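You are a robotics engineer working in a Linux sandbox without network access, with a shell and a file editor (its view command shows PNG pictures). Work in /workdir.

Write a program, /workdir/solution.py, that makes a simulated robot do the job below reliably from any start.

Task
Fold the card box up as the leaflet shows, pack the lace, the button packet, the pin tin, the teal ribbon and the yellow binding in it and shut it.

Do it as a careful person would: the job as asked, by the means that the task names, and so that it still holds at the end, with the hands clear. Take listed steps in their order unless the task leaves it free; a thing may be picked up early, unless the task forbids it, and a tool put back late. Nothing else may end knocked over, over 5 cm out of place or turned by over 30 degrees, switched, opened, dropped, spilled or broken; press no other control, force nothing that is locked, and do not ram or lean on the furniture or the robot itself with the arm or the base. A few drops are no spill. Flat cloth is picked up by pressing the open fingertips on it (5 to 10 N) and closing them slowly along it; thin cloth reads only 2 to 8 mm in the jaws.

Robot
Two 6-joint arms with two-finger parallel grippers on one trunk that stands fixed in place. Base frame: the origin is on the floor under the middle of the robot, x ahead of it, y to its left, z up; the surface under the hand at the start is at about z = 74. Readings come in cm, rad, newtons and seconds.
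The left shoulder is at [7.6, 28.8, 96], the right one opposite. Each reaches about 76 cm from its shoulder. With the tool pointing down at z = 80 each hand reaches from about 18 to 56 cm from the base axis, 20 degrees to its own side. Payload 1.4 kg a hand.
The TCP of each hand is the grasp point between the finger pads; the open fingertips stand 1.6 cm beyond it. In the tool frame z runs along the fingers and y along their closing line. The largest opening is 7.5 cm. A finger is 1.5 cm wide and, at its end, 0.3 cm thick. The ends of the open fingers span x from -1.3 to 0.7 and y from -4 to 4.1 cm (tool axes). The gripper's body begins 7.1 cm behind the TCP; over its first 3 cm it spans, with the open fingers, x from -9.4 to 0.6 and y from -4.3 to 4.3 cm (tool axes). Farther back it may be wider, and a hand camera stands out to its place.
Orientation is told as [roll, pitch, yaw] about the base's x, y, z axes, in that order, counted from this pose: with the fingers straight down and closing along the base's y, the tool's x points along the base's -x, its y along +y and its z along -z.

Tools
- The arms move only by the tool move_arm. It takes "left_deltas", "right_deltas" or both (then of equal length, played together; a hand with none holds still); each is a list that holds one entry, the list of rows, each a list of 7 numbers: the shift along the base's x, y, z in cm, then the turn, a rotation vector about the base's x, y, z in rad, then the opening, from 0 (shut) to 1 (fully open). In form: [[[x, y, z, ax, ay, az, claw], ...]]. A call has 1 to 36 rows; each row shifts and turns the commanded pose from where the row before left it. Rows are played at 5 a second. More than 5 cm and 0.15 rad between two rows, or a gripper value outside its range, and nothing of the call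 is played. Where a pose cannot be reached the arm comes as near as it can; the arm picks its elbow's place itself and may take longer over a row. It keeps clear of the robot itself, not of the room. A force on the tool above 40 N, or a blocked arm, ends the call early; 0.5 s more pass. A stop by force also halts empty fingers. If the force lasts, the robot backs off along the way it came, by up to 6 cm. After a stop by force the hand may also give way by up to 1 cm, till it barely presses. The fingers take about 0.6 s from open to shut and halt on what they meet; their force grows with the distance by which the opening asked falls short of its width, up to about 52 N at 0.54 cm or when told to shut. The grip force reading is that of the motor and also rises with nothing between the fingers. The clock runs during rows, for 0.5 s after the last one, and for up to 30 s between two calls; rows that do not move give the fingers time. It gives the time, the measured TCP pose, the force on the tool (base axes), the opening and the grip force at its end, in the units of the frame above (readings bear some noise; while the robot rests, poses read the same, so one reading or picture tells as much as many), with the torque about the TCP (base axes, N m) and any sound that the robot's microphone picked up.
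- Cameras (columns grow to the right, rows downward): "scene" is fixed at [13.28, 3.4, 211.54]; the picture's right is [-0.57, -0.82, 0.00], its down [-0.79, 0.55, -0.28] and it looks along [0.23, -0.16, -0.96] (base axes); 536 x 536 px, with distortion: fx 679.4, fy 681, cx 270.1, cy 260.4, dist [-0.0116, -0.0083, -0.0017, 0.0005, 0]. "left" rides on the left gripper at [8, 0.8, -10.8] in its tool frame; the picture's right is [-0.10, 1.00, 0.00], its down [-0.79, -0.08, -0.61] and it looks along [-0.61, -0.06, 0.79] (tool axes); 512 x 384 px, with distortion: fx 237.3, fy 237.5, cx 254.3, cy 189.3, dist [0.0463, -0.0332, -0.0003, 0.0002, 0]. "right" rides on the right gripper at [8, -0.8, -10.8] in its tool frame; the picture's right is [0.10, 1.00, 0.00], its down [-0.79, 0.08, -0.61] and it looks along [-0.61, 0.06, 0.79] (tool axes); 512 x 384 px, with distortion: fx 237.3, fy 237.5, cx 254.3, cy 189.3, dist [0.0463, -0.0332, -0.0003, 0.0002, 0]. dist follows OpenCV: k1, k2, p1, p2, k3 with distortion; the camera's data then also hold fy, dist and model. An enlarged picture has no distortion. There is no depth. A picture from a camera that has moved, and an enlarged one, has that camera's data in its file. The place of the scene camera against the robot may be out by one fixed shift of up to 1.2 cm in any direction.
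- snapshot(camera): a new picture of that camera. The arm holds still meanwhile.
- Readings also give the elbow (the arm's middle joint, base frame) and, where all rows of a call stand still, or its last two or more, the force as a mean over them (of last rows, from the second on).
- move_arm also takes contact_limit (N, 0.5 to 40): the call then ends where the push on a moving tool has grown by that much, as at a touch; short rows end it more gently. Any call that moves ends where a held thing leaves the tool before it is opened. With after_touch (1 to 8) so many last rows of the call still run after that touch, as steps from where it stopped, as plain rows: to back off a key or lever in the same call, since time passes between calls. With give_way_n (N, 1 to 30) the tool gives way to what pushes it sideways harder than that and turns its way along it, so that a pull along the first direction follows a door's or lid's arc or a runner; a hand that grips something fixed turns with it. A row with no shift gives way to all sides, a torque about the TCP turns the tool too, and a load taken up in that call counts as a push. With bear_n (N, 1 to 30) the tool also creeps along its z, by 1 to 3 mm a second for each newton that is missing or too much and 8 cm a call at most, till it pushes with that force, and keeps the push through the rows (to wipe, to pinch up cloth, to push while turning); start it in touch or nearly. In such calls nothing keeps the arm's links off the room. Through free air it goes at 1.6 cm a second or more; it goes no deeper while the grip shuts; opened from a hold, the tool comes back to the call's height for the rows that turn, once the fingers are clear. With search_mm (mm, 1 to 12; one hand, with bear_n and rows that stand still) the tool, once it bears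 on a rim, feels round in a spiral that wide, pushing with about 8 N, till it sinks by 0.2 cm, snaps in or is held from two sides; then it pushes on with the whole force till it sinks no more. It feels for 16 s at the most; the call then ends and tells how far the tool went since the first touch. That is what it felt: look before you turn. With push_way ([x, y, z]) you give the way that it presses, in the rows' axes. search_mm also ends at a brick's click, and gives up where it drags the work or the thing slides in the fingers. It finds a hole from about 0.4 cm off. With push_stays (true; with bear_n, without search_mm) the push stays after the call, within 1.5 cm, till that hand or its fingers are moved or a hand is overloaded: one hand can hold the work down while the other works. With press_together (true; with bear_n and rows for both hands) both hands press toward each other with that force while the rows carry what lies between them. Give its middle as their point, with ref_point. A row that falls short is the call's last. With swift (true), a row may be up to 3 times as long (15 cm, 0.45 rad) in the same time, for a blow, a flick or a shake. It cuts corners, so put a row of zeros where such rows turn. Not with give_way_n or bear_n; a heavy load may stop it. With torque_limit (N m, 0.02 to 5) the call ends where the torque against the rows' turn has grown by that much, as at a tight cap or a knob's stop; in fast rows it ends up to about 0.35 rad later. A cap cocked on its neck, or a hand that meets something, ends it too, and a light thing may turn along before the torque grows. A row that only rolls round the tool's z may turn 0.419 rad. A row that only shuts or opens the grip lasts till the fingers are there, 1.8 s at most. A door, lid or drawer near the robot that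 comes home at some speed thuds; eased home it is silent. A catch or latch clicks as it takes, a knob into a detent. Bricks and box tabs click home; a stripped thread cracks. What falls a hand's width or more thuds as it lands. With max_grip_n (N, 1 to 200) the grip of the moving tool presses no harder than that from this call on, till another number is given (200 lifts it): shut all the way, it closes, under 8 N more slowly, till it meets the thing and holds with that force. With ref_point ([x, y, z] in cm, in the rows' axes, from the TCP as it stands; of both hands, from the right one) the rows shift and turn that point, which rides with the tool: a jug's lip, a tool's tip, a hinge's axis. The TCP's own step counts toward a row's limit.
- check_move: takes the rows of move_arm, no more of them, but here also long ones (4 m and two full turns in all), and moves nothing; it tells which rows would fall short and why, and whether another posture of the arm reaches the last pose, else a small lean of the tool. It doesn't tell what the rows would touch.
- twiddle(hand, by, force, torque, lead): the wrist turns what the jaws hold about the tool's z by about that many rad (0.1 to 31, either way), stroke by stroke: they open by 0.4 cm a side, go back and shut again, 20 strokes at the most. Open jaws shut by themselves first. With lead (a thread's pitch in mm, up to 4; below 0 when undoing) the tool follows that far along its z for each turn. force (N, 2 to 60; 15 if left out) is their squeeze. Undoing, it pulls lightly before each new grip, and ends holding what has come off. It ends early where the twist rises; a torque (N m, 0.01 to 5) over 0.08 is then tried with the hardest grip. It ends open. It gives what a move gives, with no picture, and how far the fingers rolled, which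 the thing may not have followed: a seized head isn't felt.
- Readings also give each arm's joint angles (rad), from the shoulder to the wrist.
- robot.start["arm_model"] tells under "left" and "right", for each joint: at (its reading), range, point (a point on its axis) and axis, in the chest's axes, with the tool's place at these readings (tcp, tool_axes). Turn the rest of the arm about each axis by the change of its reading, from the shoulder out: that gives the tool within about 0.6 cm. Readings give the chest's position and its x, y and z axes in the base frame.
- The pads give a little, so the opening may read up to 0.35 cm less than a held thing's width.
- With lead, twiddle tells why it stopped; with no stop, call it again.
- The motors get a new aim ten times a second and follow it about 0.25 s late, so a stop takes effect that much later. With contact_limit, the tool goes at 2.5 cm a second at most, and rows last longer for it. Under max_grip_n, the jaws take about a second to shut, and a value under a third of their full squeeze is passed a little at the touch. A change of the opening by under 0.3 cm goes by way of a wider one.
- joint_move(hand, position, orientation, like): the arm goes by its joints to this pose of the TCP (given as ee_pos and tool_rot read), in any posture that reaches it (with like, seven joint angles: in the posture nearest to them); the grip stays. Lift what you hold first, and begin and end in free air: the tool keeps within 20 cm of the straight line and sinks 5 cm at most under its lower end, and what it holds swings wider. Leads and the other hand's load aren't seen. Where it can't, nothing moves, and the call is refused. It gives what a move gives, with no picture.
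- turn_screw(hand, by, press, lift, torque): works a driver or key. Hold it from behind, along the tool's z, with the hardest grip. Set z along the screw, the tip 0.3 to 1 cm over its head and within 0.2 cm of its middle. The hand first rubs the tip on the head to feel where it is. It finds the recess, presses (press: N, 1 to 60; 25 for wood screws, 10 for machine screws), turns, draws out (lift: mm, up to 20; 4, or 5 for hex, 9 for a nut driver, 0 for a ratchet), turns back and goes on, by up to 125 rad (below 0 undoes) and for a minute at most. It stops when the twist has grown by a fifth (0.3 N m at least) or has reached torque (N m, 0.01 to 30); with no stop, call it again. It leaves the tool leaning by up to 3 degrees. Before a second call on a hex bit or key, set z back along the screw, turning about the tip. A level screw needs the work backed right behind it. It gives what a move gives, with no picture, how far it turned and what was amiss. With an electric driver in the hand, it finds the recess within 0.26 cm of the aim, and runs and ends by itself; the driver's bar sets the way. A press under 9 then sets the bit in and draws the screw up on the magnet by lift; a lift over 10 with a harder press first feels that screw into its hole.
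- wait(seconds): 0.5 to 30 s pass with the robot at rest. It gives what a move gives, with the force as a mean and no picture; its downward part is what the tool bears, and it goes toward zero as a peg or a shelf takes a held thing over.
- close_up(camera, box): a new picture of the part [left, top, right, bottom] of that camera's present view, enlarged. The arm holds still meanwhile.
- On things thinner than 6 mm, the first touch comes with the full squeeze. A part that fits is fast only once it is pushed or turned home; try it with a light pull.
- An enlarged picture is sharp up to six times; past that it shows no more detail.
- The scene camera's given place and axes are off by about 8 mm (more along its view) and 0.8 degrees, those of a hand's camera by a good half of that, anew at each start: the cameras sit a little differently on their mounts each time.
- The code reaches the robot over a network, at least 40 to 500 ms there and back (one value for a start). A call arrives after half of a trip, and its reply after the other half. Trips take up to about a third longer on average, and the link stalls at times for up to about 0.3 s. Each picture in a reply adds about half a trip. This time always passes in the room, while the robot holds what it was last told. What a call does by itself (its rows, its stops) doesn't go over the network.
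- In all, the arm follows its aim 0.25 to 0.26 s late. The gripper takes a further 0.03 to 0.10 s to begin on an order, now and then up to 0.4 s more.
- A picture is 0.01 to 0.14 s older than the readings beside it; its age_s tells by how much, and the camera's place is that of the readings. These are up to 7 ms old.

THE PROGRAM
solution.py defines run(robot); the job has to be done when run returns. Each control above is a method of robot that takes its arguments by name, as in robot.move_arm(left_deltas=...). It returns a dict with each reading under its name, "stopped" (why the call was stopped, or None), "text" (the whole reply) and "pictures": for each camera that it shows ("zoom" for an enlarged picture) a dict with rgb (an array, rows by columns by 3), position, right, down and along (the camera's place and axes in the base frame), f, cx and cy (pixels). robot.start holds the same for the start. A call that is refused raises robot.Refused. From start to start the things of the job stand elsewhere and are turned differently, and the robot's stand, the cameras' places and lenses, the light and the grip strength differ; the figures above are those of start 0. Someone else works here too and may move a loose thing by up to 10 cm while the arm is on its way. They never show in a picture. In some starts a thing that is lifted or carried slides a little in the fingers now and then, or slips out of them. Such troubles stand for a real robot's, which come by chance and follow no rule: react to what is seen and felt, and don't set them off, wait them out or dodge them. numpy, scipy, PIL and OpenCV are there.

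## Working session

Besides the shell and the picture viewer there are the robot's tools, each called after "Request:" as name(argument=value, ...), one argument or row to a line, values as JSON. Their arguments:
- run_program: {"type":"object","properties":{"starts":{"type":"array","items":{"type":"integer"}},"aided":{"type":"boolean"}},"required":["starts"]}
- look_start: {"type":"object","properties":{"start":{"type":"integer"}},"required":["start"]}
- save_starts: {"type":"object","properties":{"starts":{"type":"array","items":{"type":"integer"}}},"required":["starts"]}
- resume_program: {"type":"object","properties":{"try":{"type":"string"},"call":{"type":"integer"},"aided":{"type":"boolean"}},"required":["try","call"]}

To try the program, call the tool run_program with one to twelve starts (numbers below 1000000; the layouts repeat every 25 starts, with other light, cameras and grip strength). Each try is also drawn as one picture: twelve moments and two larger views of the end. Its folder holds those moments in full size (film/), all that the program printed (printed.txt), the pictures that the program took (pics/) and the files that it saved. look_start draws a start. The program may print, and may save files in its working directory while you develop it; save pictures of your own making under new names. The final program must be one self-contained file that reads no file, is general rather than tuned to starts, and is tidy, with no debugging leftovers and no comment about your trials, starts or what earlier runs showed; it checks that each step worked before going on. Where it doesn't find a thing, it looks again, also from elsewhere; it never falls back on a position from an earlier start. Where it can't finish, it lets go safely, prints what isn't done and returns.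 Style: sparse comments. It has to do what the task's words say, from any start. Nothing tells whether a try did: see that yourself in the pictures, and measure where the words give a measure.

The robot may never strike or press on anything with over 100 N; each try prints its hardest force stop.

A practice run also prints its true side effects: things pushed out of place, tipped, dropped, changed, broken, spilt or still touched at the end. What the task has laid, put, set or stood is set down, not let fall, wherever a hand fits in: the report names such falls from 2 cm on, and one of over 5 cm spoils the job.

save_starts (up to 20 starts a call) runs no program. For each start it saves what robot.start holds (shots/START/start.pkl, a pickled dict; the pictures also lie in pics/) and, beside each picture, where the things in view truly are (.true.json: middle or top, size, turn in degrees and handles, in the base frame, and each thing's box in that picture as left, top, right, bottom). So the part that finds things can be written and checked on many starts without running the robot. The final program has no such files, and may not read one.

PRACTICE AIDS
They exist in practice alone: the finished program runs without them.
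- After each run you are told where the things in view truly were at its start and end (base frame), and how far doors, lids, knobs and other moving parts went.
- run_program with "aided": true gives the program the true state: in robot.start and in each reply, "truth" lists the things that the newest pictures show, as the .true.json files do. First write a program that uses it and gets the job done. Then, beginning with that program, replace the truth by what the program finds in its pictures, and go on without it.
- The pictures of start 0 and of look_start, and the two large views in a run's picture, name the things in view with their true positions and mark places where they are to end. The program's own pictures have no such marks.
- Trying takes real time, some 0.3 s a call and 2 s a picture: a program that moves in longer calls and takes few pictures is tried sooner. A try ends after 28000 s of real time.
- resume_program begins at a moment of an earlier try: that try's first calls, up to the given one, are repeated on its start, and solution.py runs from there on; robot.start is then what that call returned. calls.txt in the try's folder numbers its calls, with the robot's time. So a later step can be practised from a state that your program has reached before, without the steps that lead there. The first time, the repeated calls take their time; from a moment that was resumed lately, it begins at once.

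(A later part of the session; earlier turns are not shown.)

```bash
cd /workdir; cat src/c_work.py; cat src/z_dev.py
```

```text
LID_FLAPS = ('near wing', 'far wing', 'flap')
LOCKED = {'front': 90, 'inner': 180, 'near wall': 89, 'far wall': 89, 'near front ear': 90, 'far front ear': 90}


def lowest(R, y=0.0):
    """The corner of a fingertip that comes lowest."""
    return vec(0.55 * np.clip(-R[2, 0] / 0.1, -1, 1), y, 1.6)


def hand_points(pose):
    body = list(itertools.product(np.linspace(-9.4, 0.6, 6), (-4.3, -2, 0, 2, 4.3), [-7]))
    return pose.at(np.vstack([finger_points(pose.w, np.arange(0, 8, 0.7)), body]))


class Workplace:
    """What is known of the box, the items and the table, and the ways to look at them."""

    def __init__(self, robot):
        self.rig = Rig(robot)
        self.eyes = Eyes(self.rig)
        self.box, self.items, self.edge, self.views = Box((44, -6), 0), {}, 33.0, []
        self.tabs = self.retries = self.shuts = self.misses = 0

    def vantage(self, arm, taken, variant):
        """A pose whose camera overlooks the box, and that hides little of it from the scene camera."""
        box, options = self.box, []
        corners, eye = box.corners()[::2], vec(*self.eyes.overview['position'])
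        rays = (eye - corners) / norm(eye - corners, axis=1)[:, None]
        target = box.at(0, 10, 4) if arm is self.rig.left and box.angle['lid'] < 60 else box.at(0, 0, 2)
        for side, steep, distance in itertools.product(-arm.sign * np.arange(60, 166, 15), (36, 44, 52, 60), (40, 46, 53)):
            R = attitude(side, side, 62 - steep)
            pose = Pose.placing(vec(8, 0, -10.8), target + distance * (cos(steep) * heading(side) + sin(steep) * Z), R, OPEN * (self.tabs >= 2))
            slack = arm.slack(pose)
            if slack > 2 and box.clearance(hand_points(pose)) > 5:
                centres, radii = bulk = arm.bulk(pose)
                blocked = (norm(np.cross(centres[:, None] - corners, rays), axis=2) < radii[:, None] + 1).any(0).mean()
                crowding = max(0, pose.p[0] - 41) / 4 + max(0, arm.sign * (pose.p[1] - target[1]) + 14) / 10
                options.append((min(slack, 5) / 5 + min(gap(bulk, taken) if taken else 8, 8) - 8 * blocked - crowding - distance / 20 - abs(steep - 52) / 25, pose))
        if not options:
            raise Trouble('the box is out of reach')
        return sorted(options, key=lambda o: -o[0])[min(6 * variant, len(options) - 1)][1]

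    def pictures(self, variant=0):
        """Takes the hands out of the way, and gives the views of all three cameras."""
        rig, box = self.rig, self.box
        rig.safe = max(TABLE + 8, box.corners()[:, 2].max() + 2.5)
        poses = {rig.right: self.vantage(rig.right, None, variant)}
        poses[rig.left] = self.vantage(rig.left, rig.right.bulk(poses[rig.right]), variant)
        for arm in sorted(poses, key=lambda arm: -gap(arm.bulk(poses[arm]), rig.other(arm).bulk(rig.other(arm).pose))):
            rig.travel(arm, poses[arm], rig.safe, 3)
        around = np.vstack([box.corners(), box.changed({'lid': -box.angle['lid'], 'front': -box.angle['front']}).corners()])
        self.views = [self.eyes.zoom(around), self.eyes.view('left'), self.eyes.view('right')]
        return self.views

    def look(self, expected=None, loose=()):
        """Finds the box anew; `expected` are the angles that the last step should have left, `loose` other panels it may have moved."""
        known, loose, before = dict(LOCKED if self.tabs >= 2 else {}), [*(expected or {}), *loose], self.box
        if not self.shuts and 'lid' not in loose and abs(before.angle['lid']) < 20:
            known['lid'] = 1.0 * (before.angle['back'] > 20)
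        self.box = Box(before.origin, before.yaw, {**before.angle, **(expected or {}), **known})
        for variant in range(3):
            views = self.pictures(variant)
            box = fit_box(views, self.box, loose, [*known, *(name for name in LID_FLAPS if name not in loose)])
            for angle in (self.box.angle, {**before.angle, **known}):
                if misfit(views, box) > 0.1:
                    views[0] = self.eyes.view('scene')
                    guess = search(views, Box(before.origin, before.yaw, angle), before.yaw + np.arange(-45, 46, 5))
                    anew = fit_box(views, guess, [n for n, a in angle.items() if a > 20 or n in loose], known)
                    box = anew if misfit(views, anew) < 0.75 * misfit(views, box) else box
            box = looked(self, views, box, loose)
            if misfit(views, box) <= 0.1:
                break
        self.misses = (self.misses + 1) * (misfit(views, box) > 0.3)
        if self.misses > 1:
            raise Trouble('the box does not stand as expected')
        self.box = box
        self.rig.safe = max(TABLE + 8, box.corners()[:, 2].max() + 2.5)

    def find_blank(self, lost=False):
        """Finds the flat blank and calibrates the cameras on it."""
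        eyes = self.eyes
        for variant in range(3):
            if variant or lost:
                self.box = search([eyes.view(name) for name in eyes.mounts], Box(self.box.origin, 0), range(-180, 180, 4))
            views = self.pictures(variant)
            eyes.places.append(search(views[:1], self.box, self.box.yaw + np.arange(-12, 13, 2)))
            sighted = [eyes.sight(view, eyes.places[-1]) for view in views]
            log('sighted', sighted)
            if sum(sighted) >= 2:
                return self.review()
        raise Trouble('the flat blank is not found')

    def review(self):
        self.eyes.adjust()
        self.box = self.eyes.places[-1]
        for view in self.views:
            view.pose = self.eyes.camera(*view.source)
        self.edge = find_table_edge(self.views)

    def bearings(self):
        """Where the scene camera sees the flat blank's corners, in its own axes."""
        view = self.eyes.view('scene')
        box = search([view], self.box, self.box.yaw + np.arange(-30, 31, 3))
        if fit := view.outline_fit(box):
            return ((box.corners() - fit[0].p) @ fit[0].R) @ view.pose.R.T * (1, 1, 0)

    def calibrate(self, arm, stances):
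        """Looks at the blank from close by in several postures, and touches it in some; False if it was moved meanwhile."""
        rig, eyes = self.rig, self.eyes
        sightings, touches, before = len(eyes.sightings), len(eyes.touches), self.bearings()
        for x, y, camera, toward, lean, touch in stances:
            spot = vec(x, y, TABLE + THICK)
            home = bearing(arm.foot - spot)
            R = attitude(home + arm.sign * camera, home + arm.sign * toward, lean)
            pose = Pose.placing(lowest(R), spot, R)
            over = pose.shifted((5 if touch else 8) * Z)
            if min(arm.slack(pose), arm.slack(over)) > 1.5:
                rig.travel(arm, over, TABLE + 5)
                ok = eyes.sight(eyes.view(arm.name), eyes.places[-1])
                if ok and touch and eyes.places[-1].clearance(spot + heading(np.arange(0, 360, 90)[:, None]), above=0) < 0.2:
                    at = rig.touch(arm, pose, lowest(R), 2.3)
                    log('   touch %.2f' % (at.at(lowest(R))[2] - 74.3), arm.felt(lowest(R)))
                    eyes.touches.append((arm, arm.q, lowest(R)))
                log('  cal', arm.name, ok, deg(arm.error), eyes.mounts[arm.name][:3])
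        rig.travel(arm, self.vantage(arm, None, 0), rig.safe, 3)
        after = self.bearings()
        log('  stirred', None if before is None or after is None else norm(after - before, axis=1).max())
        if before is not None and after is not None and norm(after - before, axis=1).max() > 1.2:
            del eyes.sightings[sightings:], eyes.touches[touches:]
            eyes.adjust()
            self.find_blank(True)
            return False
        self.review()
        return True

    def find(self, views, name, near=True):
        tray = (np.abs(self.box.local(PLAN)[..., :2]) < (7.5, 6.5)).all(2) & (self.tabs >= 2)
        return find_item(views, name, near & within((self.edge + 1.5, -63), (82, 63)), near & tray)

    def survey(self, arm, x, y):
        """Views of the table beyond this point on the arm's own side."""
        home = bearing(arm.foot - (x, -arm.sign * y, 0))
        self.rig.travel(arm, Pose(vec(x, -arm.sign * y, max(100, self.rig.safe + 3)), attitude(home, home, 16), 0), self.rig.safe)
        return [self.eyes.view('scene'), self.eyes.view(arm.name)]

    def find_items(self, names):
        """Finds these items anew, if need be by looking from other places."""
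        for lookout in (None, *((arm, *spot) for spot in ((32, 40), (48, 38), (42, 16)) for arm in self.rig.arms)):
            views = self.survey(*lookout) if lookout else [self.eyes.view('scene'), *self.views[1:]]
            views = [view.past(self.box) for view in views]
            found = {name: item for name in names if (item := self.find(views, name))}
            self.items.update(found)
            names = [name for name in names if name not in found]
            if not names:
                break
        for name in names:
            self.items.pop(name, None)


np.set_printoptions(precision=2, suppress=True, linewidth=220)
def log(*a):
    with open('log.txt', 'a') as f:
        print(*a, file=f)
TRUE={'left side':'near wall','right side':'far wall','left front ear':'near front ear','right front ear':'far front ear','left back ear':'near back ear','right back ear':'far back ear','front wall':'front','wall top':'top','inner wall':'inner','back wall':'back','lid':'lid','left lid wing':'near wing','right lid wing':'far wing','lid flap':'flap'}
ABBR={'near wall':'nW','far wall':'fW','near front ear':'nF','far front ear':'fF','near back ear':'nB','far back ear':'fB','front':'F','top':'T','inner':'I','back':'B','lid':'L','near wing':'nw','far wing':'fw','flap':'fl'}
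DEV={'rig':None,'true':None,'watch':[], 'seen':set()}
def truth_in(r):
    b=DEV['true']; DEV['seen']=set(); DEV.setdefault('fresh',set())
    for t in r.get('truth',[]):
        if t['name']=='card box':
            if b is None: b=DEV['true']=Box([0,0,74],0)
            b.origin=vec(t['centre'][0],t['centre'][1],74); b.yaw=t['yaw']; DEV['tilt']=(t.get('tilt'),t['centre'][2])
    T={t['name']:t for t in r.get('truth',[])}
    for k,v in TRUE.items():
        if 'card box '+k in T and b is not None:
            DEV.setdefault('raw',{})[v]=T['card box '+k]['now']; DEV['seen'].add(v)
    if b is not None:
        b.angle.update(DEV.get('raw',{})); b.angle['inner']=DEV.get('raw',{}).get('inner',0)+DEV.get('raw',{}).get('top',0); b.angle['top']=0
        if 'top' not in DEV['seen']: DEV['seen'].discard('inner')
    DEV.setdefault('things',{}).update({k:v for k,v in T.items() if not k.startswith('card')})
def tstate(names=None):
    b=DEV['true']
    if b is None: return ''
    return '(%.1f %.1f %.0f%s) '%(*b.origin[:2],b.yaw,' tilt%s'%(DEV['tilt'],) if DEV['tilt'][0] else '')+' '.join('%s%.0f%s'%(ABBR[n],b.angle[n],'' if n in DEV['seen']|DEV['fresh'] else '?') for n in ABBR if (n in names if names else abs(b.angle[n])>1))+(' T%.0f'%DEV['raw'].get('top',0) if names and 'inner' in names and 'raw' in DEV else '')
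def trace(arm,point,tag='  .'):
    b=DEV['true']
    if b is not None and DEV.get('verbose',1): log(tag,arm.name[0],'tip',b.local(arm.pose.at(point)),'F',arm.felt(np.asarray(point,float))@b.R,'w%.2f lag%.2f %.1f'%(arm.width,np.abs(arm.lag()).max(),norm(arm.sent.p-arm.reading.p)),tstate(DEV['watch']))
_note=Rig.note
def note2(self,reply):
    if 'pictures' not in reply or not reply['pictures']: DEV['fresh']=set()
    truth_in(reply); DEV['fresh']|=DEV['seen']; DEV['calls']=DEV.get('calls',0)+1
    notes=[l for l in reply['text'].split('\n') if not l.startswith(('clock','left_','right_','chest')) and 'allow a turn' not in l and 'stops so far' not in l and 'picture' not in l and 'times; it has' not in l and l not in ('taken','')]
    if notes: log('NOTE',[n[:170] for n in notes])
    return _note(self,reply)
Rig.note=note2
import pickle,glob,time,os,copy
def describe(b,names=None): return '(%.1f %.1f %.0f) '%(*b.origin[:2],b.yaw)+' '.join('%s%.0f'%(ABBR[n],b.angle[n]) for n in ABBR if abs(b.angle[n])>2.5)
def mark(tag,place):
    n=DEV.get('calls',0)+DEV.get('base',0); rig=place.rig; b=DEV['true']; e=place.eyes
    log('== %s | call %d t%.0f cpu%.0f'%(tag,n,rig.reply['clock'],time.process_time()),tstate() if b else describe(place.box))
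    st={'arms':[(vars(a.sent),a.error) for a in rig.arms],'true':b and vars(b),'reply':{k:v for k,v in rig.reply.items() if k!='pictures'},'things':DEV.get('things'),
        'box':vars(place.box),'items':{k:(i.p,i.yaw) for k,i in place.items.items()},'edge':place.edge,'tabs':place.tabs,'mounts':e.mounts,'colour':e.colour,
        'overview':e.overview if not os.path.exists('overview.pkl') else None,'model':rig.robot.start['arm_model']}
    if st['overview'] is not None: pickle.dump(st['overview'],open('overview.pkl','wb')); st['overview']=None
    pickle.dump(st,open('state%d.pkl'%n,'wb'))
    if DEV.get('until') and tag.startswith(DEV['until']):
        DEV['times']=DEV.get('times',1)-1
        if DEV['times']<=0: raise Trouble('dev halt')
def start_place(robot):
    run=DEV.get('run')
    if run:
        d=glob.glob('/workdir/runs/%s'%run)[0]; S=pickle.load(open('%s/state%d.pkl'%(d,DEV['base']),'rb'))
        for k,v in S['reply'].items(): robot.start.setdefault(k,v)
        robot.start['arm_model']=S['model']; robot.start['pictures']={'scene':pickle.load(open(d+'/overview.pkl','rb'))}
    place=Workplace(robot); rig=DEV['rig']=place.rig; DEV['place']=place; truth_in(robot.start)
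    if run:
        for a,(s,e) in zip(rig.arms,S['arms']): a.sent=Pose(**s); a.error=e
        if S['true']: DEV['true']=Box([0,0,74],0); vars(DEV['true']).update(S['true']); DEV['tilt']=(0,0)
        DEV['things']=S['things']; vars(place.box).update(S['box']); place.items={k:Item(k,*v) for k,v in S['items'].items()}
        place.shuts=DEV.get('shuts',0); place.edge,place.tabs,place.eyes.mounts,place.eyes.colour=S['edge'],S['tabs'],S['mounts'],S['colour']
        place.box.angle.update(DEV.get('preset',{})); place.look(); mark('resumed',place)
    return place
def looked(place,views,box,loose):
    b=DEV['true']; m=misfit(views,box); k=DEV['looks']=DEV.get('looks',0)+1
    if not DEV.get('dry'):
        pickle.dump({'views':[dict(source=v.source,pose=vars(v.pose),free=np.packbits(v.free>0),sum=v.checksum,colour=place.eyes.colour[v.source[0]]) for v in views],
                     'guess':vars(place.box),'loose':loose,'box':vars(box),'true':b and copy.deepcopy(vars(b)),'fresh':set(DEV['fresh']),'things':copy.deepcopy(DEV.get('things'))},open('look%d.pkl'%k,'wb'))
    if b is None: log('   look%d mis %.2f'%(k,m),describe(box)); return box
    off={n:box.angle[n]-b.angle[n] for n in ABBR if n in DEV['fresh'] and abs(box.angle[n]-b.angle[n])>4.5}
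    log('   look%d mis %.2f off %s %.1f'%(k,m,(box.origin-b.origin)[:2],box.yaw-b.yaw),' '.join('%s%+.0f'%(ABBR[n],d) for n,d in off.items()))
    if DEV.get('truth'):
        for n in off:
            if abs(off[n])>8: box.angle[n]=b.angle[n]
    return box
def seen(place,item,view=None,guess=None):
    if view is not None:
        k=DEV['sights']=DEV.get('sights',0)+1
        pickle.dump({'views':[dict(source=v.source,pose=vars(v.pose),free=np.packbits(v.free>0),sum=v.checksum,colour=place.eyes.colour[v.source[0]]) for v in [view]],
                     'guess':vars(guess),'item':item and vars(item),'box':vars(place.box),'true':DEV['true'] and copy.deepcopy(vars(DEV['true'])),'things':copy.deepcopy(DEV.get('things'))},open('sight%d.pkl'%k,'wb'))
    b=DEV['true']; t=item and DEV.get('things',{}).get(item.name)
    if t and b: log('   seen',item.name,place.box.local(item.p)[:2]-b.local(vec(*t['centre']))[:2],'' if item.round else '%.0f'%wrap(item.yaw-t['yaw'],180))
    elif not item: log('   not seen')
def hovered(place,view,lowered,found,item):
    img=np.clip(view.rgb*(0.6+0.4*view.free[...,None]),0,255).astype('u1')[...,::-1].copy()
    for o,(R,t) in zip(OUTLINES,found.frames().values()):
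        P=o@R.T+t
        if ((P-view.pose.p)@view.pose.R[:,2]).min()>1: cv2.polylines(img,[np.round(view.project(P)*16).astype('i4')],True,(255,255,0),1,cv2.LINE_AA,4)
    cv2.polylines(img,[np.round(lowered.project(item.points(heights=[1.8]))*16).astype('i4')],True,(255,0,255),1,cv2.LINE_AA,4)
    k=DEV['hovers']=DEV.get('hovers',0)+1
    pickle.dump({'views':[dict(source=v.source,pose=vars(v.pose),free=np.packbits(v.free>0),sum=v.checksum,colour=place.eyes.colour[v.source[0]]) for v in [view]],'low':vars(lowered.pose),'guess':vars(place.box),'box':vars(found),'item':vars(item)},open('hover%d.pkl'%k,'wb')); cv2.imwrite('hover%d.png'%k,img)
_develop=Eyes.develop
def develop2(self,name,picture):
    v=_develop(self,name,picture); v.checksum=int(picture['rgb'][::7,::7].sum()); return v
Eyes.develop=develop2
```

```bash
cd /workdir; cat src/a_arm.py
```

```text
import collections
import contextlib
import copy
import itertools
import re

import cv2
import numpy as np
from scipy.spatial.transform import Rotation

X, Y, Z = np.eye(3)
DOWN = np.diag([-1.0, 1.0, -1.0])
OPEN = 7.5
JOINT_STIFFNESS = np.array([8000.0, 8000, 8000, 1000, 1000, 1000])  # N cm per rad
rad, deg, norm = np.radians, np.degrees, np.linalg.norm


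class Trouble(Exception):
    pass


def vec(*a):
    return np.array(a, float)


def unit(v):
    return np.asarray(v, float) / norm(v)


def sin(a):
    return np.sin(rad(a))


def cos(a):
    return np.cos(rad(a))


def wrap(a, period=360):
    return (a + period / 2) % period - period / 2


def rot(v):
    return cv2.Rodrigues(np.asarray(v, float))[0]


def turn(axis, angle):
    return rot(np.asarray(axis, float) * rad(angle))


def rotvec(R):
    return Rotation.from_matrix(R).as_rotvec()


def heading(a):
    return cos(a) * X + sin(a) * Y


def bearing(v):
    return deg(np.arctan2(v[1], v[0]))


def attitude(camera, toward=0.0, lean=0.0):
    """Fingers down, the camera on the side `camera`, the wrist then leaned over to the side `toward`."""
    return turn(np.cross(Z, heading(toward)), lean) @ turn(Z, camera - 180) @ DOWN


class Pose:
    """TCP place, tool axes and the opening in cm."""

    def __init__(self, p, R, w=0.0):
        self.p, self.R, self.w = np.asarray(p, float), R, w

    @classmethod
    def placing(cls, point, at, R, w=0.0):
        return cls(at - R @ point, R, w)

    def at(self, point):
        return self.p + np.asarray(point, float) @ self.R.T

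    def shifted(self, d):
        return Pose(self.p + d, self.R, self.w)

    def opened(self, w):
        return Pose(self.p, self.R, w)

    def toward(self, other, t):
        return Pose(self.p + t * (other.p - self.p), rot(t * rotvec(other.R @ self.R.T)) @ self.R,
                    self.w + t * (other.w - self.w))


def finger_points(w, depths=(0.0, 1.5, 3.0)):
    """Corners of both fingers' cross sections at these distances from their ends, in the tool frame."""
    return np.array([(x, s * (w / 2 + y), 1.6 - d) for d in depths for s in (-1, 1)
                     for x in (0.6, -0.5 - d) for y in (0, 0.3 + 0.34 * d)])


def finger_section(R, height, w=0.0):
    """The fingers' level cross section this high above their ends, as offsets from the TCP."""
    low, high = finger_points(w, [0]) @ R.T, finger_points(w, [1]) @ R.T
    return low + (high - low) * ((1.6 * R[2, 2] + height - low[:, 2]) / (high - low)[:, 2])[:, None]


def hand_bulk(pose):
    """Spheres round the hand: centres and radii."""
    y = pose.w / 2
    half = [(0, y, 0.5, 1), (-1.6, y, -3.1, 1.2), (-3.9, y, -3.7, 1), (-5, 2.4, -10.1, 1.7), (-8.3, 2.4, -7.3, 1.7), (-1.1, 2.6, -7.9, 1.7)]
    balls = np.array(half + [(x, -y, z, r) for x, y, z, r in half] +
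                     [(-4.6, 0, -8, 3), (-8, 0, -10.2, 1.6), (-4.8, 0, -15, 2.7), (0.4, 0, -11.6, 1.6), (4, 0, -12, 1), (8.1, 0, -11.9, 1.8)])
    return pose.at(balls[:, :3]), balls[:, 3]


class Arm:
    def __init__(self, name, start):
        self.name, self.sign = name, 1.0 if name == 'right' else -1.0
        model, chest = start['arm_model'][name], np.array(start['chest position'])
        self.live = [0, 1, 3, 4, 5, 6]
        self.home, self.limits = np.array(model['at'])[self.live], np.array(model['range'])[self.live]
        self.points = np.array(model['point'])[self.live] + chest
        self.axes = np.array([unit(model['axis'][i]) for i in self.live])
        self.tcp = np.array(model['tcp']) + chest
        self.tool = Rotation.from_matrix(np.array(model['tool_axes']).T).as_matrix()
        tcp, _, pts, _ = self.forward(np.zeros(6))
        self.foot = vec(*pts[0, :2], pts[1, 2])
        self.offset, self.upper = pts[1, 0] - pts[0, 0], pts[2, 2] - pts[1, 2]
        fore = pts[3] - pts[2]
        self.fore, self.crank = norm(fore[::2]), np.arctan2(-fore[0], fore[2])
        self.wrist = pts[4, 2] - pts[3, 2]
        self.hand = vec(tcp[0] - pts[5, 0], 0, abs(tcp[1] - pts[0, 1]))
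        self.error = np.zeros(6)  # true joint angles less their readings
        self.holding = self.adrift = False
        self.read(start)
        self.sent = self.reading

    def read(self, reply):
        R = Rotation.from_euler('xyz', reply[self.name + '_tool_rot']).as_matrix() @ DOWN
        self.reading = Pose(reply[self.name + '_ee_pos'], R, reply[self.name + '_gripper_width'])
        self.q = self.inverse(self.reading)[0]
        self.width = self.reading.w

    def forward(self, q):
        R, t, pts, axes = np.eye(3), np.zeros(3), [], []
        for p, a, d in zip(self.points, self.axes, q - self.home):
            pts.append(R @ p + t)
            axes.append(R @ a)
            S = rot(a * d)
            t, R = t + R @ (p - S @ p), R @ S
        return R @ self.tcp + t, R @ self.tool, np.array(pts), np.array(axes)

    def inverse(self, pose):
        """Joint angles for a pose, and how far (about cm) it is from the arm's limits."""
        z = pose.R[:, 2]
        w = pose.p - pose.R @ self.hand - self.foot
        azimuth = np.arctan2(w[1], w[0])
        out = vec(np.cos(azimuth), np.sin(azimuth), 0)
        pitch = np.arctan2(z @ out, z[2]) % (2 * np.pi)
        r, up = w @ out - self.offset - self.wrist * np.sin(pitch), w[2] - self.wrist * np.cos(pitch)
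        d, a, b = np.hypot(r, up), self.upper, self.fore
        bend = np.arccos(np.clip((d * d - a * a - b * b) / (2 * a * b), -1, 1))
        q2, q3 = np.arctan2(r, up) - np.arctan2(b * np.sin(bend), a + b * np.cos(bend)), bend + self.crank
        x0 = np.cos(pitch) * out - np.sin(pitch) * Z
        swing = np.arccos(np.clip(self.sign * (z[1] * out[0] - z[0] * out[1]), -1, 1))
        roll = self.sign * np.arctan2(-x0 @ pose.R[:, 1], x0 @ pose.R[:, 0])
        q = vec(self.sign * azimuth, q2, q3, pitch - q2 - q3, swing, roll)
        return q, min(a + b - d, self.margin(q))

    def margin(self, q):
        return 20 * np.minimum(q - self.limits[:, 0], self.limits[:, 1] - q).min()

    def body_room(self, pose):
        centres, radii = hand_bulk(pose)
        plate = norm(np.maximum(0, np.abs(centres) - (19, 48, 85)), axis=1)
        shoulder = np.hypot(norm(centres[:, :2] - self.foot[:2], axis=1) - 7.5, np.maximum(0, centres[:, 2] - 103))
        return 0.7 + (np.minimum(plate, shoulder) - radii).min()

    def slack(self, pose):
        """How far (about cm) the pose is from the arm's limits and from the robot's body."""
        q, slack = self.inverse(pose)
        return min(slack, self.margin(q - self.error), self.body_room(pose))

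    def ease(self, step):
        """The slack of a step (pose, point, force), and of the order for it."""
        slack = self.slack(step[0])
        if slack > 0 and np.any(step[2]):
            order = self.pushing(*step)
            return min(slack, 0.5 + self.inverse(order)[1], self.body_room(order))
        return slack

    def posed(self, q, w):
        return Pose(*self.forward(q)[:2], w)

    @property
    def pose(self):
        return self.posed(self.q + self.error, self.width)

    def give(self, pose, force, point):
        """How far the soft joints yield while this point of the tool exerts the force."""
        _, _, pts, axes = self.forward(self.inverse(pose)[0])
        return np.cross(axes, pose.at(point) - pts) @ force / JOINT_STIFFNESS

    def lag(self):
        return self.inverse(self.sent)[0] - self.q

    def felt(self, point):
        """The force that this point of the tool exerts, judged by the joints' lag."""
        p, R, pts, axes = self.forward(self.q)
        root = np.sqrt(JOINT_STIFFNESS)
        return np.linalg.lstsq(np.cross(axes, p + R @ point - pts) / root[:, None], self.lag() * root, rcond=None)[0]

    def order(self, pose, give=0.0):
        """The command that brings the hand to the pose; one too far ahead would count as a blocked arm."""
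        q = self.inverse(pose)[0] - self.error
        if np.any(give):
            here, ahead = self.posed(q, 0), self.posed(q + give, 0)
            q = q + give / max(1, np.abs(give).max() / 0.3, norm(ahead.p - here.p) / 10.3,
                               norm(rotvec(ahead.R @ here.R.T)) / 0.37)
        return self.posed(q, pose.w)

    def step_to(self, order):
        row = [*(order.p - self.sent.p), *rotvec(order.R @ self.sent.R.T), np.clip(order.w / OPEN, 0, 1)]
        self.sent = order
        return [float(a) for a in row]

    def pushing(self, pose, point, force):
        """The order that makes this point of the tool exert the force at the pose."""
        return self.order(pose, self.give(pose, force, point))

    def bulk(self, pose):
        """Spheres round the hand, wrist and forearm."""
        _, _, pts, axes = self.forward(self.inverse(pose)[0])
        centres, radii = hand_bulk(pose)
        out = axes[4] * np.sign(axes[4] @ (pts[4] - pts[3]))
        wrist = [pts[4] + 2.8 * out, pts[4], 0.7 * (pts[4] - 4 * out) + 0.3 * pts[3]]
        return np.vstack([centres, wrist, np.linspace(pts[3], pts[2], 5)]), np.r_[radii, 3.6, 2.7, 3.7, 5.2, 3.9, 3.5, 4.2, 6]

    def shapes(self, eye):
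        """Point sets whose hulls cover the arm in a picture taken from the eye."""
        pose, joints = self.pose, self.forward(self.q)[2]
        centres, radii = self.bulk(pose)
        ball = np.array([unit(p) for p in itertools.product((-1, 0, 1), repeat=3) if any(p)])
        fingers = pose.at(np.vstack([finger_points(pose.w + 0.2, (-0.2, 3, 6.8)), finger_points(pose.w - 0.3, (0, 8.7))]))
        shapes = [fingers[side * (fingers - pose.p) @ pose.R[:, 1] > -0.2] for side in (-1, 1)]
        shapes.append(pose.at(list(itertools.product((-9.6, 0.8), (-4.6, 4.6), (-6.9, -12)))))
        if norm(eye - centres[17]) > 5:
            links = ((centres[17], 2, centres[15], 2), (pose.at((-4.6, 0, -10)), 5, joints[4], 6), (joints[4], 6, joints[3], 6),
                     (joints[3], 5.5, joints[2], 6.5), (joints[2], 6.5, joints[1], 6.5), (joints[1], 7.5, self.foot - 10 * Z, 7.5))
            shapes += [np.vstack([a + r * ball, b + s * ball]) for a, r, b, s in links]
        return shapes

    def sweep(self, steps):
        """The bulk at each step (pose, point, force), both where the hand is and where it is told to be."""
        bulks = [self.bulk(p) for pose, point, force in steps for p in (pose, self.order(pose), self.pushing(pose, point, force))]
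        return np.vstack([b[0] for b in bulks]), np.concatenate([b[1] for b in bulks])


def gap(a, b):
    return (norm(a[0][:, None] - b[0], axis=2) - a[1][:, None] - b[1]).min()


class Rig:
    def __init__(self, robot):
        self.robot, self.reply, self.safe, self.clicks = robot, robot.start, 83.0, 0
        self.left, self.right = self.arms = Arm('left', robot.start), Arm('right', robot.start)

    def other(self, arm):
        return self.left if arm is self.right else self.right

    def note(self, reply):
        self.clicks += sum(line.count('click') for line in reply['text'].splitlines() if line.startswith('heard'))
        if 'left_ee_pos' in reply:
            self.reply = reply
            for arm in self.arms:
                arm.read(reply)
        return reply

    def play(self, paths, step=2.0, swing=0.12, hold=0, snap=False, **options):
        """Plays straight lines through each arm's orders; False if the robot stopped or fell short."""
        rows, last = [], [arm.sent for arm in paths]
        for goals in zip(*paths.values()):
            n = max(1, *(int(np.ceil(max(norm(b.p - a.p) / step, norm(rotvec(b.R @ a.R.T)) / swing))) for a, b in zip(last, goals)))
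            rows += [[a.opened(b.w if snap else a.w).toward(b, (k + 1) / n) for a, b in zip(last, goals)] for k in range(n)]
            last = goals
        rows += [last] * hold
        for i in range(0, len(rows), 36):
            deltas = {arm.name + '_deltas': [[arm.step_to(row[k]) for row in rows[i:i + 36]]] for k, arm in enumerate(paths)}
            reply = self.note(self.robot.move_arm(**deltas, **options))
            if reply['stopped']:
                for arm in self.arms:
                    arm.sent, arm.adrift = arm.reading.opened(arm.sent.w), True
                return False
            if short := re.search(r'as far as the arm can: row (\d+)', reply['text']):
                for arm, order in zip(paths, rows[i + int(short[1]) - 1]):
                    arm.sent, arm.adrift = order, True
                return False
        return True

    def find_aim(self, arm):
        """A call that ended early leaves the robot's aim unknown; in free air, a move to where the hand stands sets it."""
        if arm.adrift and not arm.holding:
            here, read = arm.reading.opened(arm.sent.w), {key: list(map(float, self.reply[arm.name + '_' + key])) for key in ('ee_pos', 'tool_rot', 'joint angles')}
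            log('adrift', arm.name, arm.sent.p - here.p, deg(arm.lag()))
            try:
                self.note(self.robot.joint_move(hand=arm.name, position=read['ee_pos'], orientation=read['tool_rot'], like=read['joint angles']))
            except self.robot.Refused as e:
                log('refused', e)
            arm.sent, arm.adrift = here, False

    def send(self, arm, orders, **options):
        return self.play({arm: orders}, **options)

    def go(self, arm, *poses, **options):
        return self.send(arm, [arm.order(p) for p in poses], **options)

    def route(self, arm, goal, height, margin=1.5):
        """Poses that lead to the goal at the height or above and round the other arm, or None."""
        def above(pose):
            for lean in (0, 8, 16, 24, 0):
                high = Pose(pose.p, turn(np.cross(Z, heading(bearing(arm.foot - pose.p))), lean) @ pose.R, pose.w)
                high = high.shifted(Z * max(0, height - high.at(finger_points(pose.w))[:, 2].min()))
                if high.p[2] < pose.p[2] + 2 or arm.slack(high) > 1:
                    break
            return high

        def leg(a, b):
            return [above(arm.posed(q, goal.w)) for q in np.linspace(a, b, int(np.abs(b - a).max() / 0.15) + 2)[1:]]
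        other = self.other(arm)
        taken = other.bulk(other.pose), other.bulk(other.sent)
        here = arm.pose.opened(arm.sent.w)

        def room(pose):
            bulk = arm.bulk(pose)
            return min(gap(bulk, taken[0]), gap(bulk, taken[1]), arm.slack(pose) + 1)
        need = min(margin, room(here) - 0.2, room(goal) - 0.2)
        qa, qb = arm.inverse(above(here))[0], arm.inverse(above(goal))[0]
        random = np.random.default_rng(0)
        for spread in np.linspace(0, 1, 120):
            via = qa + (qb - qa) * (0.5 + random.choice((-0.5, 0.5), 6) * (spread > 0) * random.random(6) ** 0.5)
            via += spread * random.normal((-0.2, 0, 0, 0, 0, 0), (0.3, 0.3, 0.3, 0.3, 0.2, 0.5))
            way = leg(qa, via) + leg(via, qb)
            if all(room(pose) > need for pose in way[:-1]):
                return [above(here), *way, goal]

    def travel(self, arm, goal, height, room=5.0):
        """Brings the hand to the goal; the other arm makes way unless it holds something."""
        other = self.other(arm)
        if not other.holding and gap(arm.bulk(goal), other.bulk(other.pose)) < room:
            self.park(other)
        for attempt in range(3):
            if arm.adrift:
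                self.let_up(arm, 1)
            way = self.route(arm, goal, height, 2.5 + attempt) or self.route(arm, goal, height, 1.2)
            if (way is None or attempt) and not other.holding:
                self.park(other)
                way = self.route(arm, goal, height, 2.5)
            if way and self.go(arm, *way, step=4.5, swing=0.14, snap=True):
                return
        raise Trouble('the %s hand cannot get where it is needed' % arm.name)

    def park(self, arm):
        goal = Pose(vec(27, -34 * arm.sign, max(94, self.safe + 2)), attitude(180 + 10 * arm.sign), arm.sent.w)
        if way := self.route(arm, goal, self.safe, 2.5) or self.route(arm, goal, self.safe, 1.0):
            self.go(arm, *way, step=4.5, swing=0.14)

    def squeeze(self, arm, force):
        self.send(arm, [arm.sent.opened(0)], max_grip_n=force)
        self.send(arm, [arm.sent], hold=1)

    def settle(self, arm, pose, rounds=2):
        """Takes up the joints' friction, so that the hand truly stands at the pose."""
        for _ in range(rounds):
            if norm(arm.pose.p - pose.p) < 0.15:
                break
            self.send(arm, [arm.order(pose, 0.8 * arm.lag())])

    def descend(self, arm, pose, heights):
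        """Comes down over the pose, making up for what the hand trails sideways; gives the pose to aim at from there on."""
        aim = pose
        for height in heights:
            self.go(arm, aim.shifted(height * Z), step=2.5, snap=True)
            aim = aim.shifted(0.8 * (pose.p - arm.pose.p) * (1, 1, 0))
        return aim

    def touch(self, arm, pose, point, depth=1.8):
        """Lowers the hand until it bears lightly on what lies under the point; gives the pose there."""
        self.go(arm, pose.shifted(0.5 * Z), step=1.0)
        for down in np.arange(0.3, depth, 0.45):
            before = arm.pose.at(point)[2]
            self.go(arm, pose.shifted(-down * Z), step=0.4)
            if before - arm.pose.at(point)[2] < 0.15:
                break
        return arm.pose.opened(pose.w)

    def bear(self, arm, pose, point, force, **options):
        return self.send(arm, [arm.pushing(pose, point, force)], step=0.8, swing=0.05, **options)

    def let_up(self, arm, by=3.0):
        if arm.adrift:
            by = max(by, min(5, self.safe - arm.pose.p[2]))
        here, arm.holding = arm.pose.opened(arm.sent.w), False
        self.go(arm, here.shifted(0.5 * Z), here.shifted(by * Z), step=2.0, swing=0.08)
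        self.find_aim(arm)

    def follow(self, arm, steps, gain=0.5, limit=25):
        """Leads the hand through (pose, point, expected force), making up for what it falls behind.
        False if it is stopped, or has to push harder than the limit."""
        extra = np.zeros(6)
        for pose, point, force in steps:
            give = arm.give(pose, force, point)
            if not self.send(arm, [arm.order(pose, give + extra)], step=1.0, swing=0.06):
                return False
            trace(arm, point)
            if norm(arm.felt(point)) > limit:
                return False
            extra += gain * (arm.lag() - give - extra)
        return True
```

```bash
cd /workdir; awk '/^class Item/,/^class Eyes/' src/c_see.py; tail -60 runs/109_start26/log.txt | cut -c1-200
```

```text
class Item:
    SIZES = {'lace': (7.4, 5.0), 'button packet': (5.5, 4.0), 'pin tin': (4.8, 4.8), 'teal ribbon': (5.0, 5.0), 'yellow binding': (5.0, 5.0)}
    HEIGHT = 1.8

    def __init__(self, name, p, yaw=0.0):
        self.name, self.p, self.yaw, self.size = name, vec(*p[:2], TABLE), yaw, self.SIZES[name]
        self.round = self.size[0] == self.size[1]

    def changed(self, steps):
        return Item(self.name, self.p + (steps.get('x', 0), steps.get('y', 0), 0), self.yaw + steps.get('yaw', 0))

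    def points(self, size=None, heights=(0, HEIGHT)):
        rim = heading(np.arange(0, 360, 22.5)[:, None]) if self.round else vec((1, 1, 0), (1, -1, 0), (-1, -1, 0), (-1, 1, 0))
        rim = self.p + (rim * (*(size or self.size), 0) / 2) @ turn(Z, self.yaw).T
        return np.vstack([rim + z * Z for z in heights])

    def match(self, view, colour, scale):
        """How well the item explains the picture; the lace is wound round the middle of a white card."""
        if self.name != 'lace':
            return view.cover(2 * np.maximum(colour, view.white) - view.free, [self.points()], scale)
        wound, card, white = self.points((5.3, 4.9), (0.1, 1.7)), self.points((7.4, 4.6), [0.9]), 4 * view.white - 1.5 * view.free
        return view.cover(2 * colour - view.free - white, [wound], scale) + view.cover(white, [wound, card], scale)

    def distance(self, points):
        """How far these points stay from the item."""
        p = np.abs((points - self.p - self.HEIGHT / 2 * Z) @ turn(Z, self.yaw))
        flat = norm(p[:, :2], axis=1) - self.size[0] / 2 if self.round else norm(np.maximum(0, p[:, :2] - vec(*self.size) / 2), axis=1)
        return np.hypot(np.maximum(0, flat), np.maximum(0, p[:, 2] - self.HEIGHT / 2)).min()


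def find_item(views, name, where, tray):
    """The item, if the views show it within the part `where` of the plan; what lies in the tray counts first."""
    def share(images, size):
        return (sum(cv2.blur(view.plan(image, 1.6), (size, size)) for view, image in zip(views, images)) /
                np.maximum(0.9, sum(cv2.blur(view.plan(view.free, 1.6), (size, size)) for view in views)))
    colours = [view.colour(name) for view in views]
    merit = share(colours, 7) - 1.5 * np.maximum(0, share(colours, 29) - 0.2) * ~tray
    likely = where & (share([view.free * np.maximum(view.table, view.card) for view in views], 29) > 0.3)
    if name == 'lace':
        likely &= share([view.white for view in views], 19) > 0.015
    for view in views:
        likely &= cv2.blur(view.plan(view.table * view.free, 1.6), (13, 13)) < 0.92
    merit *= np.maximum(likely, 1.3 * tray)
    if merit.max() < 0.33:
        return None
    return fit_item(views, Item(name, PLAN.reshape(-1, 3)[merit.argmax()]), range(0, 180, 15))


def fit_item(views, item, turns=(0,)):
    def score(item):
        return sum(map(item.match, views, colours, scales))
    colours, scales, moves = [view.colour(item.name) for view in views], [view.scale(item.p + Z) for view in views], [{'x': 0.1}, {'y': 0.1}]
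    item = climb(score, item, moves, (5,))
    item = max((climb(score, item.changed({'yaw': yaw}), moves, (4, 2)) for yaw in turns[:1 if item.round else None]), key=score)
    return climb(score, item, moves + [{'yaw': 2}] * (not item.round), (3, 1, 0.5))


class Eyes:
twisted l tip [-6.75 22.16 11.31] F [ 0.1  -2.45  0.39] w0.21 lag0.09 0.9 (39.7 -9.1 10) nw166
   look17 mis 0.03 off [-0.63  0.3 ] -0.6 fl+6
== fold_wing near wing | call 575 t1198 cpu85 (39.6 -9.1 11) nW89? fW89? nF90 fF90 nB90? fB91? F90 I179 B34? L2 nw85 fl-6
pair left  hold [-2.5 -2.   1.9] [ 0.  0. -1.] room 6.5 merit 7.0
pin r tip [-3.11 -1.27  0.07] F [  0.45  -0.2  -19.81] w0.01 lag0.09 4.1 (39.6 -9.1 11) fw1?
grip l tip [11.12 22.35 10.12] F [ 0.69 -2.81 -0.91] w0.18 lag0.02 0.7 (39.6 -9.1 11) fw10
twisted l tip [ 5.51 21.25 12.15] F [ 6.51 -4.04 -5.28] w0.20 lag0.02 0.7 (39.5 -9.0 11) fw162
   look18 mis 0.01 off [-0.63  0.35] 0.0 fl+6
== fold_wing far wing | call 594 t1240 cpu87 (39.5 -9.0 11) nW89? fW89? nF90 fF90 nB90? fB91? F90 I179 B34? L-2 nw85 fw85 fl-6
pair left  hold [ 0.13 -2.37  1.85] [-0.12  0.21 -0.97] room 4.1 merit 4.3
pin r tip [-0.59 -1.46  0.04] F [  0.47  -0.25 -19.84] w0.00 lag0.10 5.0 (39.5 -9.0 11) fl-6?
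grip l tip [-0.73 26.87 11.31] F [  5.6  -11.66  -6.1 ] w0.24 lag0.02 0.6 (39.5 -9.0 11) fl0
twisted l tip [-0.5  24.24 12.2 ] F [ 0.73 -0.46  0.53] w0.24 lag0.05 0.4 (39.5 -9.0 12) fl110
   look19 mis 0.03 off [-0.55  0.15] -0.2 
== fold_flap flap | call 613 t1285 cpu89 (39.4 -8.9 12) nW89? fW89? nF90 fF90 nB90? fB91? F90 I179 B32? nw85 fw85 fl56
   seen lace [0.28 0.4 ] 4
low l tip [11.65 58.28 -0.06] F [ 3.85 -1.12 -6.86] w7.51 lag0.02 1.0 (39.4 -8.9 12) nW89 fW89 nF90? fF90? nB90 fB91 F90 I179 B32 nw85 fw85? fl56
  picked lace 5.03 of 5.0, level -0.06
  over slot: box [ 0.02 -0.29  0.44] 0.9 shift [ 0.07 -0.32  0.  ]
put l tip [-2.99 -2.89  0.82] F [ 1.45 -1.91 -4.13] w5.00 lag0.06 1.2 (39.5 -9.2 12) nW89 fW89 nF90? fF90? nB90 fB91 F90 I179 B32 nw85? fw85? fl56?
   look20 mis 0.03 off [-0.7  0.3] -0.6 
== pack lace | call 647 t1346 cpu91 (39.5 -9.2 13) nW89 fW89 nF90? fF90? nB90? fB91? F90 I179 B32? nw85 fw85 fl56
   seen button packet [-0.37  0.12] -1
low l tip [ 8.13 42.97 -0.13] F [ 1.22 -1.73 -5.75] w7.52 lag0.03 1.0 (39.5 -9.2 13) nW89 fW89 nF90? fF90? nB90 fB91? F90 I179 B32? nw85 fw85 fl56
  picked button packet 5.40 of 5.5, level -0.13
  over slot: box [ 0.13 -0.06  0.17] 0.3 shift [ 0.11 -0.06  0.  ]
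put l tip [-0.9   4.37  0.64] F [ 0.77 -1.68 -3.98] w5.40 lag0.05 1.0 (39.5 -9.2 13) nW89 fW89 nF90? fF90? nB90 fB91 F90 I179 B32 nw85? fw85? fl56?
   look21 mis 0.00 off [-0.6   0.35] -0.6 
== pack button packet | call 679 t1397 cpu92 (39.4 -9.2 13) nW89 fW89 nF90? fF90? nB90? fB91? F90 I179 B32? nw85 fw85 fl56
   seen pin tin [0.13 0.66] 
   look22 mis 0.00 off [-0.6  0.3] -0.6 
== pack pin tin | call 687 t1413 cpu94 (39.4 -9.2 13) nW89 fW89 nF90? fF90? nB90? fB91? F90 I179 B32? nw85 fw85 fl56
   seen pin tin [1.   0.36] 
NOTE ['stopped in row 10 (right hand): the force on the tool passed its limit at 40 N (the readings are from after the stop); the commanded pose is now the measured one']
adrift right [0.56 0.17 1.05] [ 0.13 -0.52 -0.4  -0.74  0.03  0.05]
adrift left [0.05 0.03 0.09] [-0.1   0.14 -0.37  0.27 -0.03 -0.05]
   look23 mis 0.00 off [-0.63  0.3 ] -0.5 
== pack pin tin | call 705 t1444 cpu95 (39.4 -9.2 13) nW89 fW89 nF90? fF90? nB90? fB91? F90 I179 B32? nw85 fw85 fl56
   seen pin tin [0.86 0.24] 
   look24 mis 0.00 off [-0.6  0.3] -0.6 
== pack pin tin | call 720 t1476 cpu97 (39.4 -9.2 13) nW89 fW89? nF90? fF90? nB90? fB91? F90 I179 B32 nw85 fw85 fl56
   seen pin tin [0.89 0.32] 
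   look25 mis 0.00 off [-0.6  0.3] -0.6 
== pack pin tin | call 735 t1505 cpu98 (39.4 -9.2 13) nW89 fW89? nF90? fF90? nB90? fB91? F90 I179 B32 nw85 fw85 fl56
   seen pin tin [0.86 0.18] 
NOTE ['stopped in row 10 (right hand): the force on the tool passed its limit at 40 N (the readings are from after the stop); the commanded pose is now the measured one']
adrift right [0.52 0.05 0.98] [ 0.03 -0.56 -0.19 -0.86  0.02 -0.04]
adrift left [ 0.04 -0.07  0.01] [ 0.13  0.24 -0.3   0.13  0.11  0.12]
   look26 mis 0.00 off [-0.6  0.3] -0.6 
== pack pin tin | call 753 t1536 cpu100 (39.4 -9.2 13) nW89 fW89 nF90? fF90? nB90? fB91? F90 I179 B32? nw85 fw85 fl56
   seen pin tin [1.   0.34] 
   look27 mis 0.00 off [-0.63  0.3 ] -0.6 
== pack pin tin | call 768 t1566 cpu101 (39.4 -9.2 13) nW89 fW89? nF90? fF90? nB90? fB91? F90 I179 B32 nw85 fw85 fl56
   seen pin tin [0.92 0.3 ] 
NOTE ['stopped in row 10 (right hand): the force on the tool passed its limit at 40 N (the readings are from after the stop); the commanded pose is now the measured one']
adrift right [ 0.4  -0.02  0.82] [-0.05 -0.56 -0.17 -0.48 -0.05 -0.04]
adrift left [0.01 0.01 0.01] [-0.03  0.13 -0.18  0.17 -0.04 -0.06]
   look28 mis 0.00 off [-0.58  0.3 ] -0.6 
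== pack pin tin | call 786 t1598 cpu103 (39.4 -9.2 13) nW89 fW89? nF90? fF90? nB90? fB91? F90 I179 B32 nw85 fw85 fl56
GIVEN UP pack pin tin does not succeed
```

```bash
cd /workdir; ls runs/109_start26 | head -30 | tr '\n' ' '; ls runs/109_start26/pics | tail -12 | tr '\n' ' '; ls runs/109_start26/film | tr '\n' ' '; sed -n 684,706p runs/109_start26/calls.txt | cut -c1-160
```

```text
calls.txt film film.png log.txt look1.pkl look10.pkl look11.pkl look12.pkl look13.pkl look14.pkl look15.pkl look16.pkl look17.pkl look18.pkl look19.pkl look2.pkl look20.pkl look21.pkl look22.pkl look23.pkl look24.pkl look25.pkl look26.pkl look27.pkl look28.pkl look3.pkl look4.pkl look5.pkl look6.pkl look7.pkl 817_scene.json 817_scene.png 819_right.json 819_right.png 832_zoom.json 832_zoom.png 833_left.json 833_left.png 834_right.json 834_right.png 835_scene.json 835_scene.png 00_0s.png 01_77s.png 02_146s.png 03_279s.png 04_369s.png 05_584s.png 06_808s.png 07_1114s.png 08_1292s.png 09_1415s.png 10_1507s.png 11_1600s.png 684 1412.9 s move_arm
685 1413.2 s close_up
686 1413.7 s snapshot
687 1414.1 s snapshot
688 1414.8 s snapshot
689 1420.8 s move_arm
690 1421.1 s snapshot
691 1423.4 s move_arm
692 1425.9 s move_arm
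693 1427.3 s move_arm
694 1428.5 s move_arm
695 1431.1 s move_arm
696 1432.7 s move_arm
697 1433.6 s joint_move
698 1435.0 s move_arm
699 1436.3 s move_arm
700 1437.3 s joint_move
701 1438.8 s move_arm
702 1444.4 s move_arm
703 1444.7 s close_up
704 1445.2 s snapshot
705 1445.6 s snapshot
706 1446.3 s snapshot
```

```bash
cd /workdir; grep -n "seen\|picked\|stopped\|== cleared\|== found\|lost\|TROUBLE\|NOTE" runs/109_start58/log.txt | head -50 | cut -c1-200
```

```text
8:== found | call 41 t87 cpu7 (51.1 7.8 7) 
9:   seen pin tin [-0.5   0.04] 
11:  picked pin tin 4.63 of 4.8, level -0.89
14:== cleared pin tin | call 71 t139 cpu8 (51.1 7.8 7) 
15:   seen pin tin [-1.1   0.04] 
16:   seen pin tin [-1.22 -0.15] 
18:  picked pin tin 4.65 of 4.8, level -0.84
21:== cleared pin tin | call 110 t206 cpu9 (51.1 7.8 7) 
22:   seen pin tin [-1.25  0.05] 
23:   seen pin tin [-1.42 -0.07] 
25:  picked pin tin 4.60 of 4.8, level -0.74
28:== cleared pin tin | call 149 t275 cpu11 (51.1 7.8 7) 
29:   seen pin tin [-1.22 -0.1 ] 
30:   seen pin tin [-1.28 -0.19] 
32:  picked pin tin 4.61 of 4.8, level -0.89
35:== cleared pin tin | call 188 t343 cpu13 (51.1 7.8 7) 
36:   seen pin tin [-1.05 -0.25] 
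37:   seen pin tin [-1.16 -0.33] 
39:  picked pin tin 4.63 of 4.8, level -1.03
42:== cleared pin tin | call 227 t414 cpu16 (51.1 7.8 7) 
43:   seen yellow binding [-0.95 -0.16] 
45:  picked yellow binding 4.95 of 5.0, level -1.04
48:== cleared yellow binding | call 264 t481 cpu17 (51.1 7.8 7) 
49:   seen pin tin [-1.49 -0.22] 
50:   seen pin tin [-1.52 -0.11] 
52:  picked pin tin 4.61 of 4.8, level -0.83
54:NOTE ['stopped in row 1 (right hand): the force on the tool passed its limit at 40 N (the readings are from after the stop); the commanded pose is now the measured one']
58:== cleared pin tin | call 303 t549 cpu19 (51.1 7.8 7) 
63:   seen teal ribbon [-0.17  0.14] 
65:  picked teal ribbon 4.87 of 5.0, level -0.78
68:== cleared teal ribbon | call 361 t668 cpu24 (42.8 -6.6 0) 
219:NOTE ['heard: click, click']
262:   seen lace [0.95 0.17] -1
264:  picked lace 4.97 of 5.0, level 0.04
269:   seen button packet [ 0.08 -0.05] 0
271:  picked button packet 5.39 of 5.5, level -0.01
276:   seen pin tin [ 0.2  -0.15] 
278:  picked pin tin 4.65 of 4.8, level -0.13
283:   seen teal ribbon [ 0.09 -0.06] 
285:  picked teal ribbon 4.89 of 5.0, level -0.16
290:   seen yellow binding [ 0.19 -0.09] 
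292:  picked yellow binding 4.90 of 5.0, level -0.08
```

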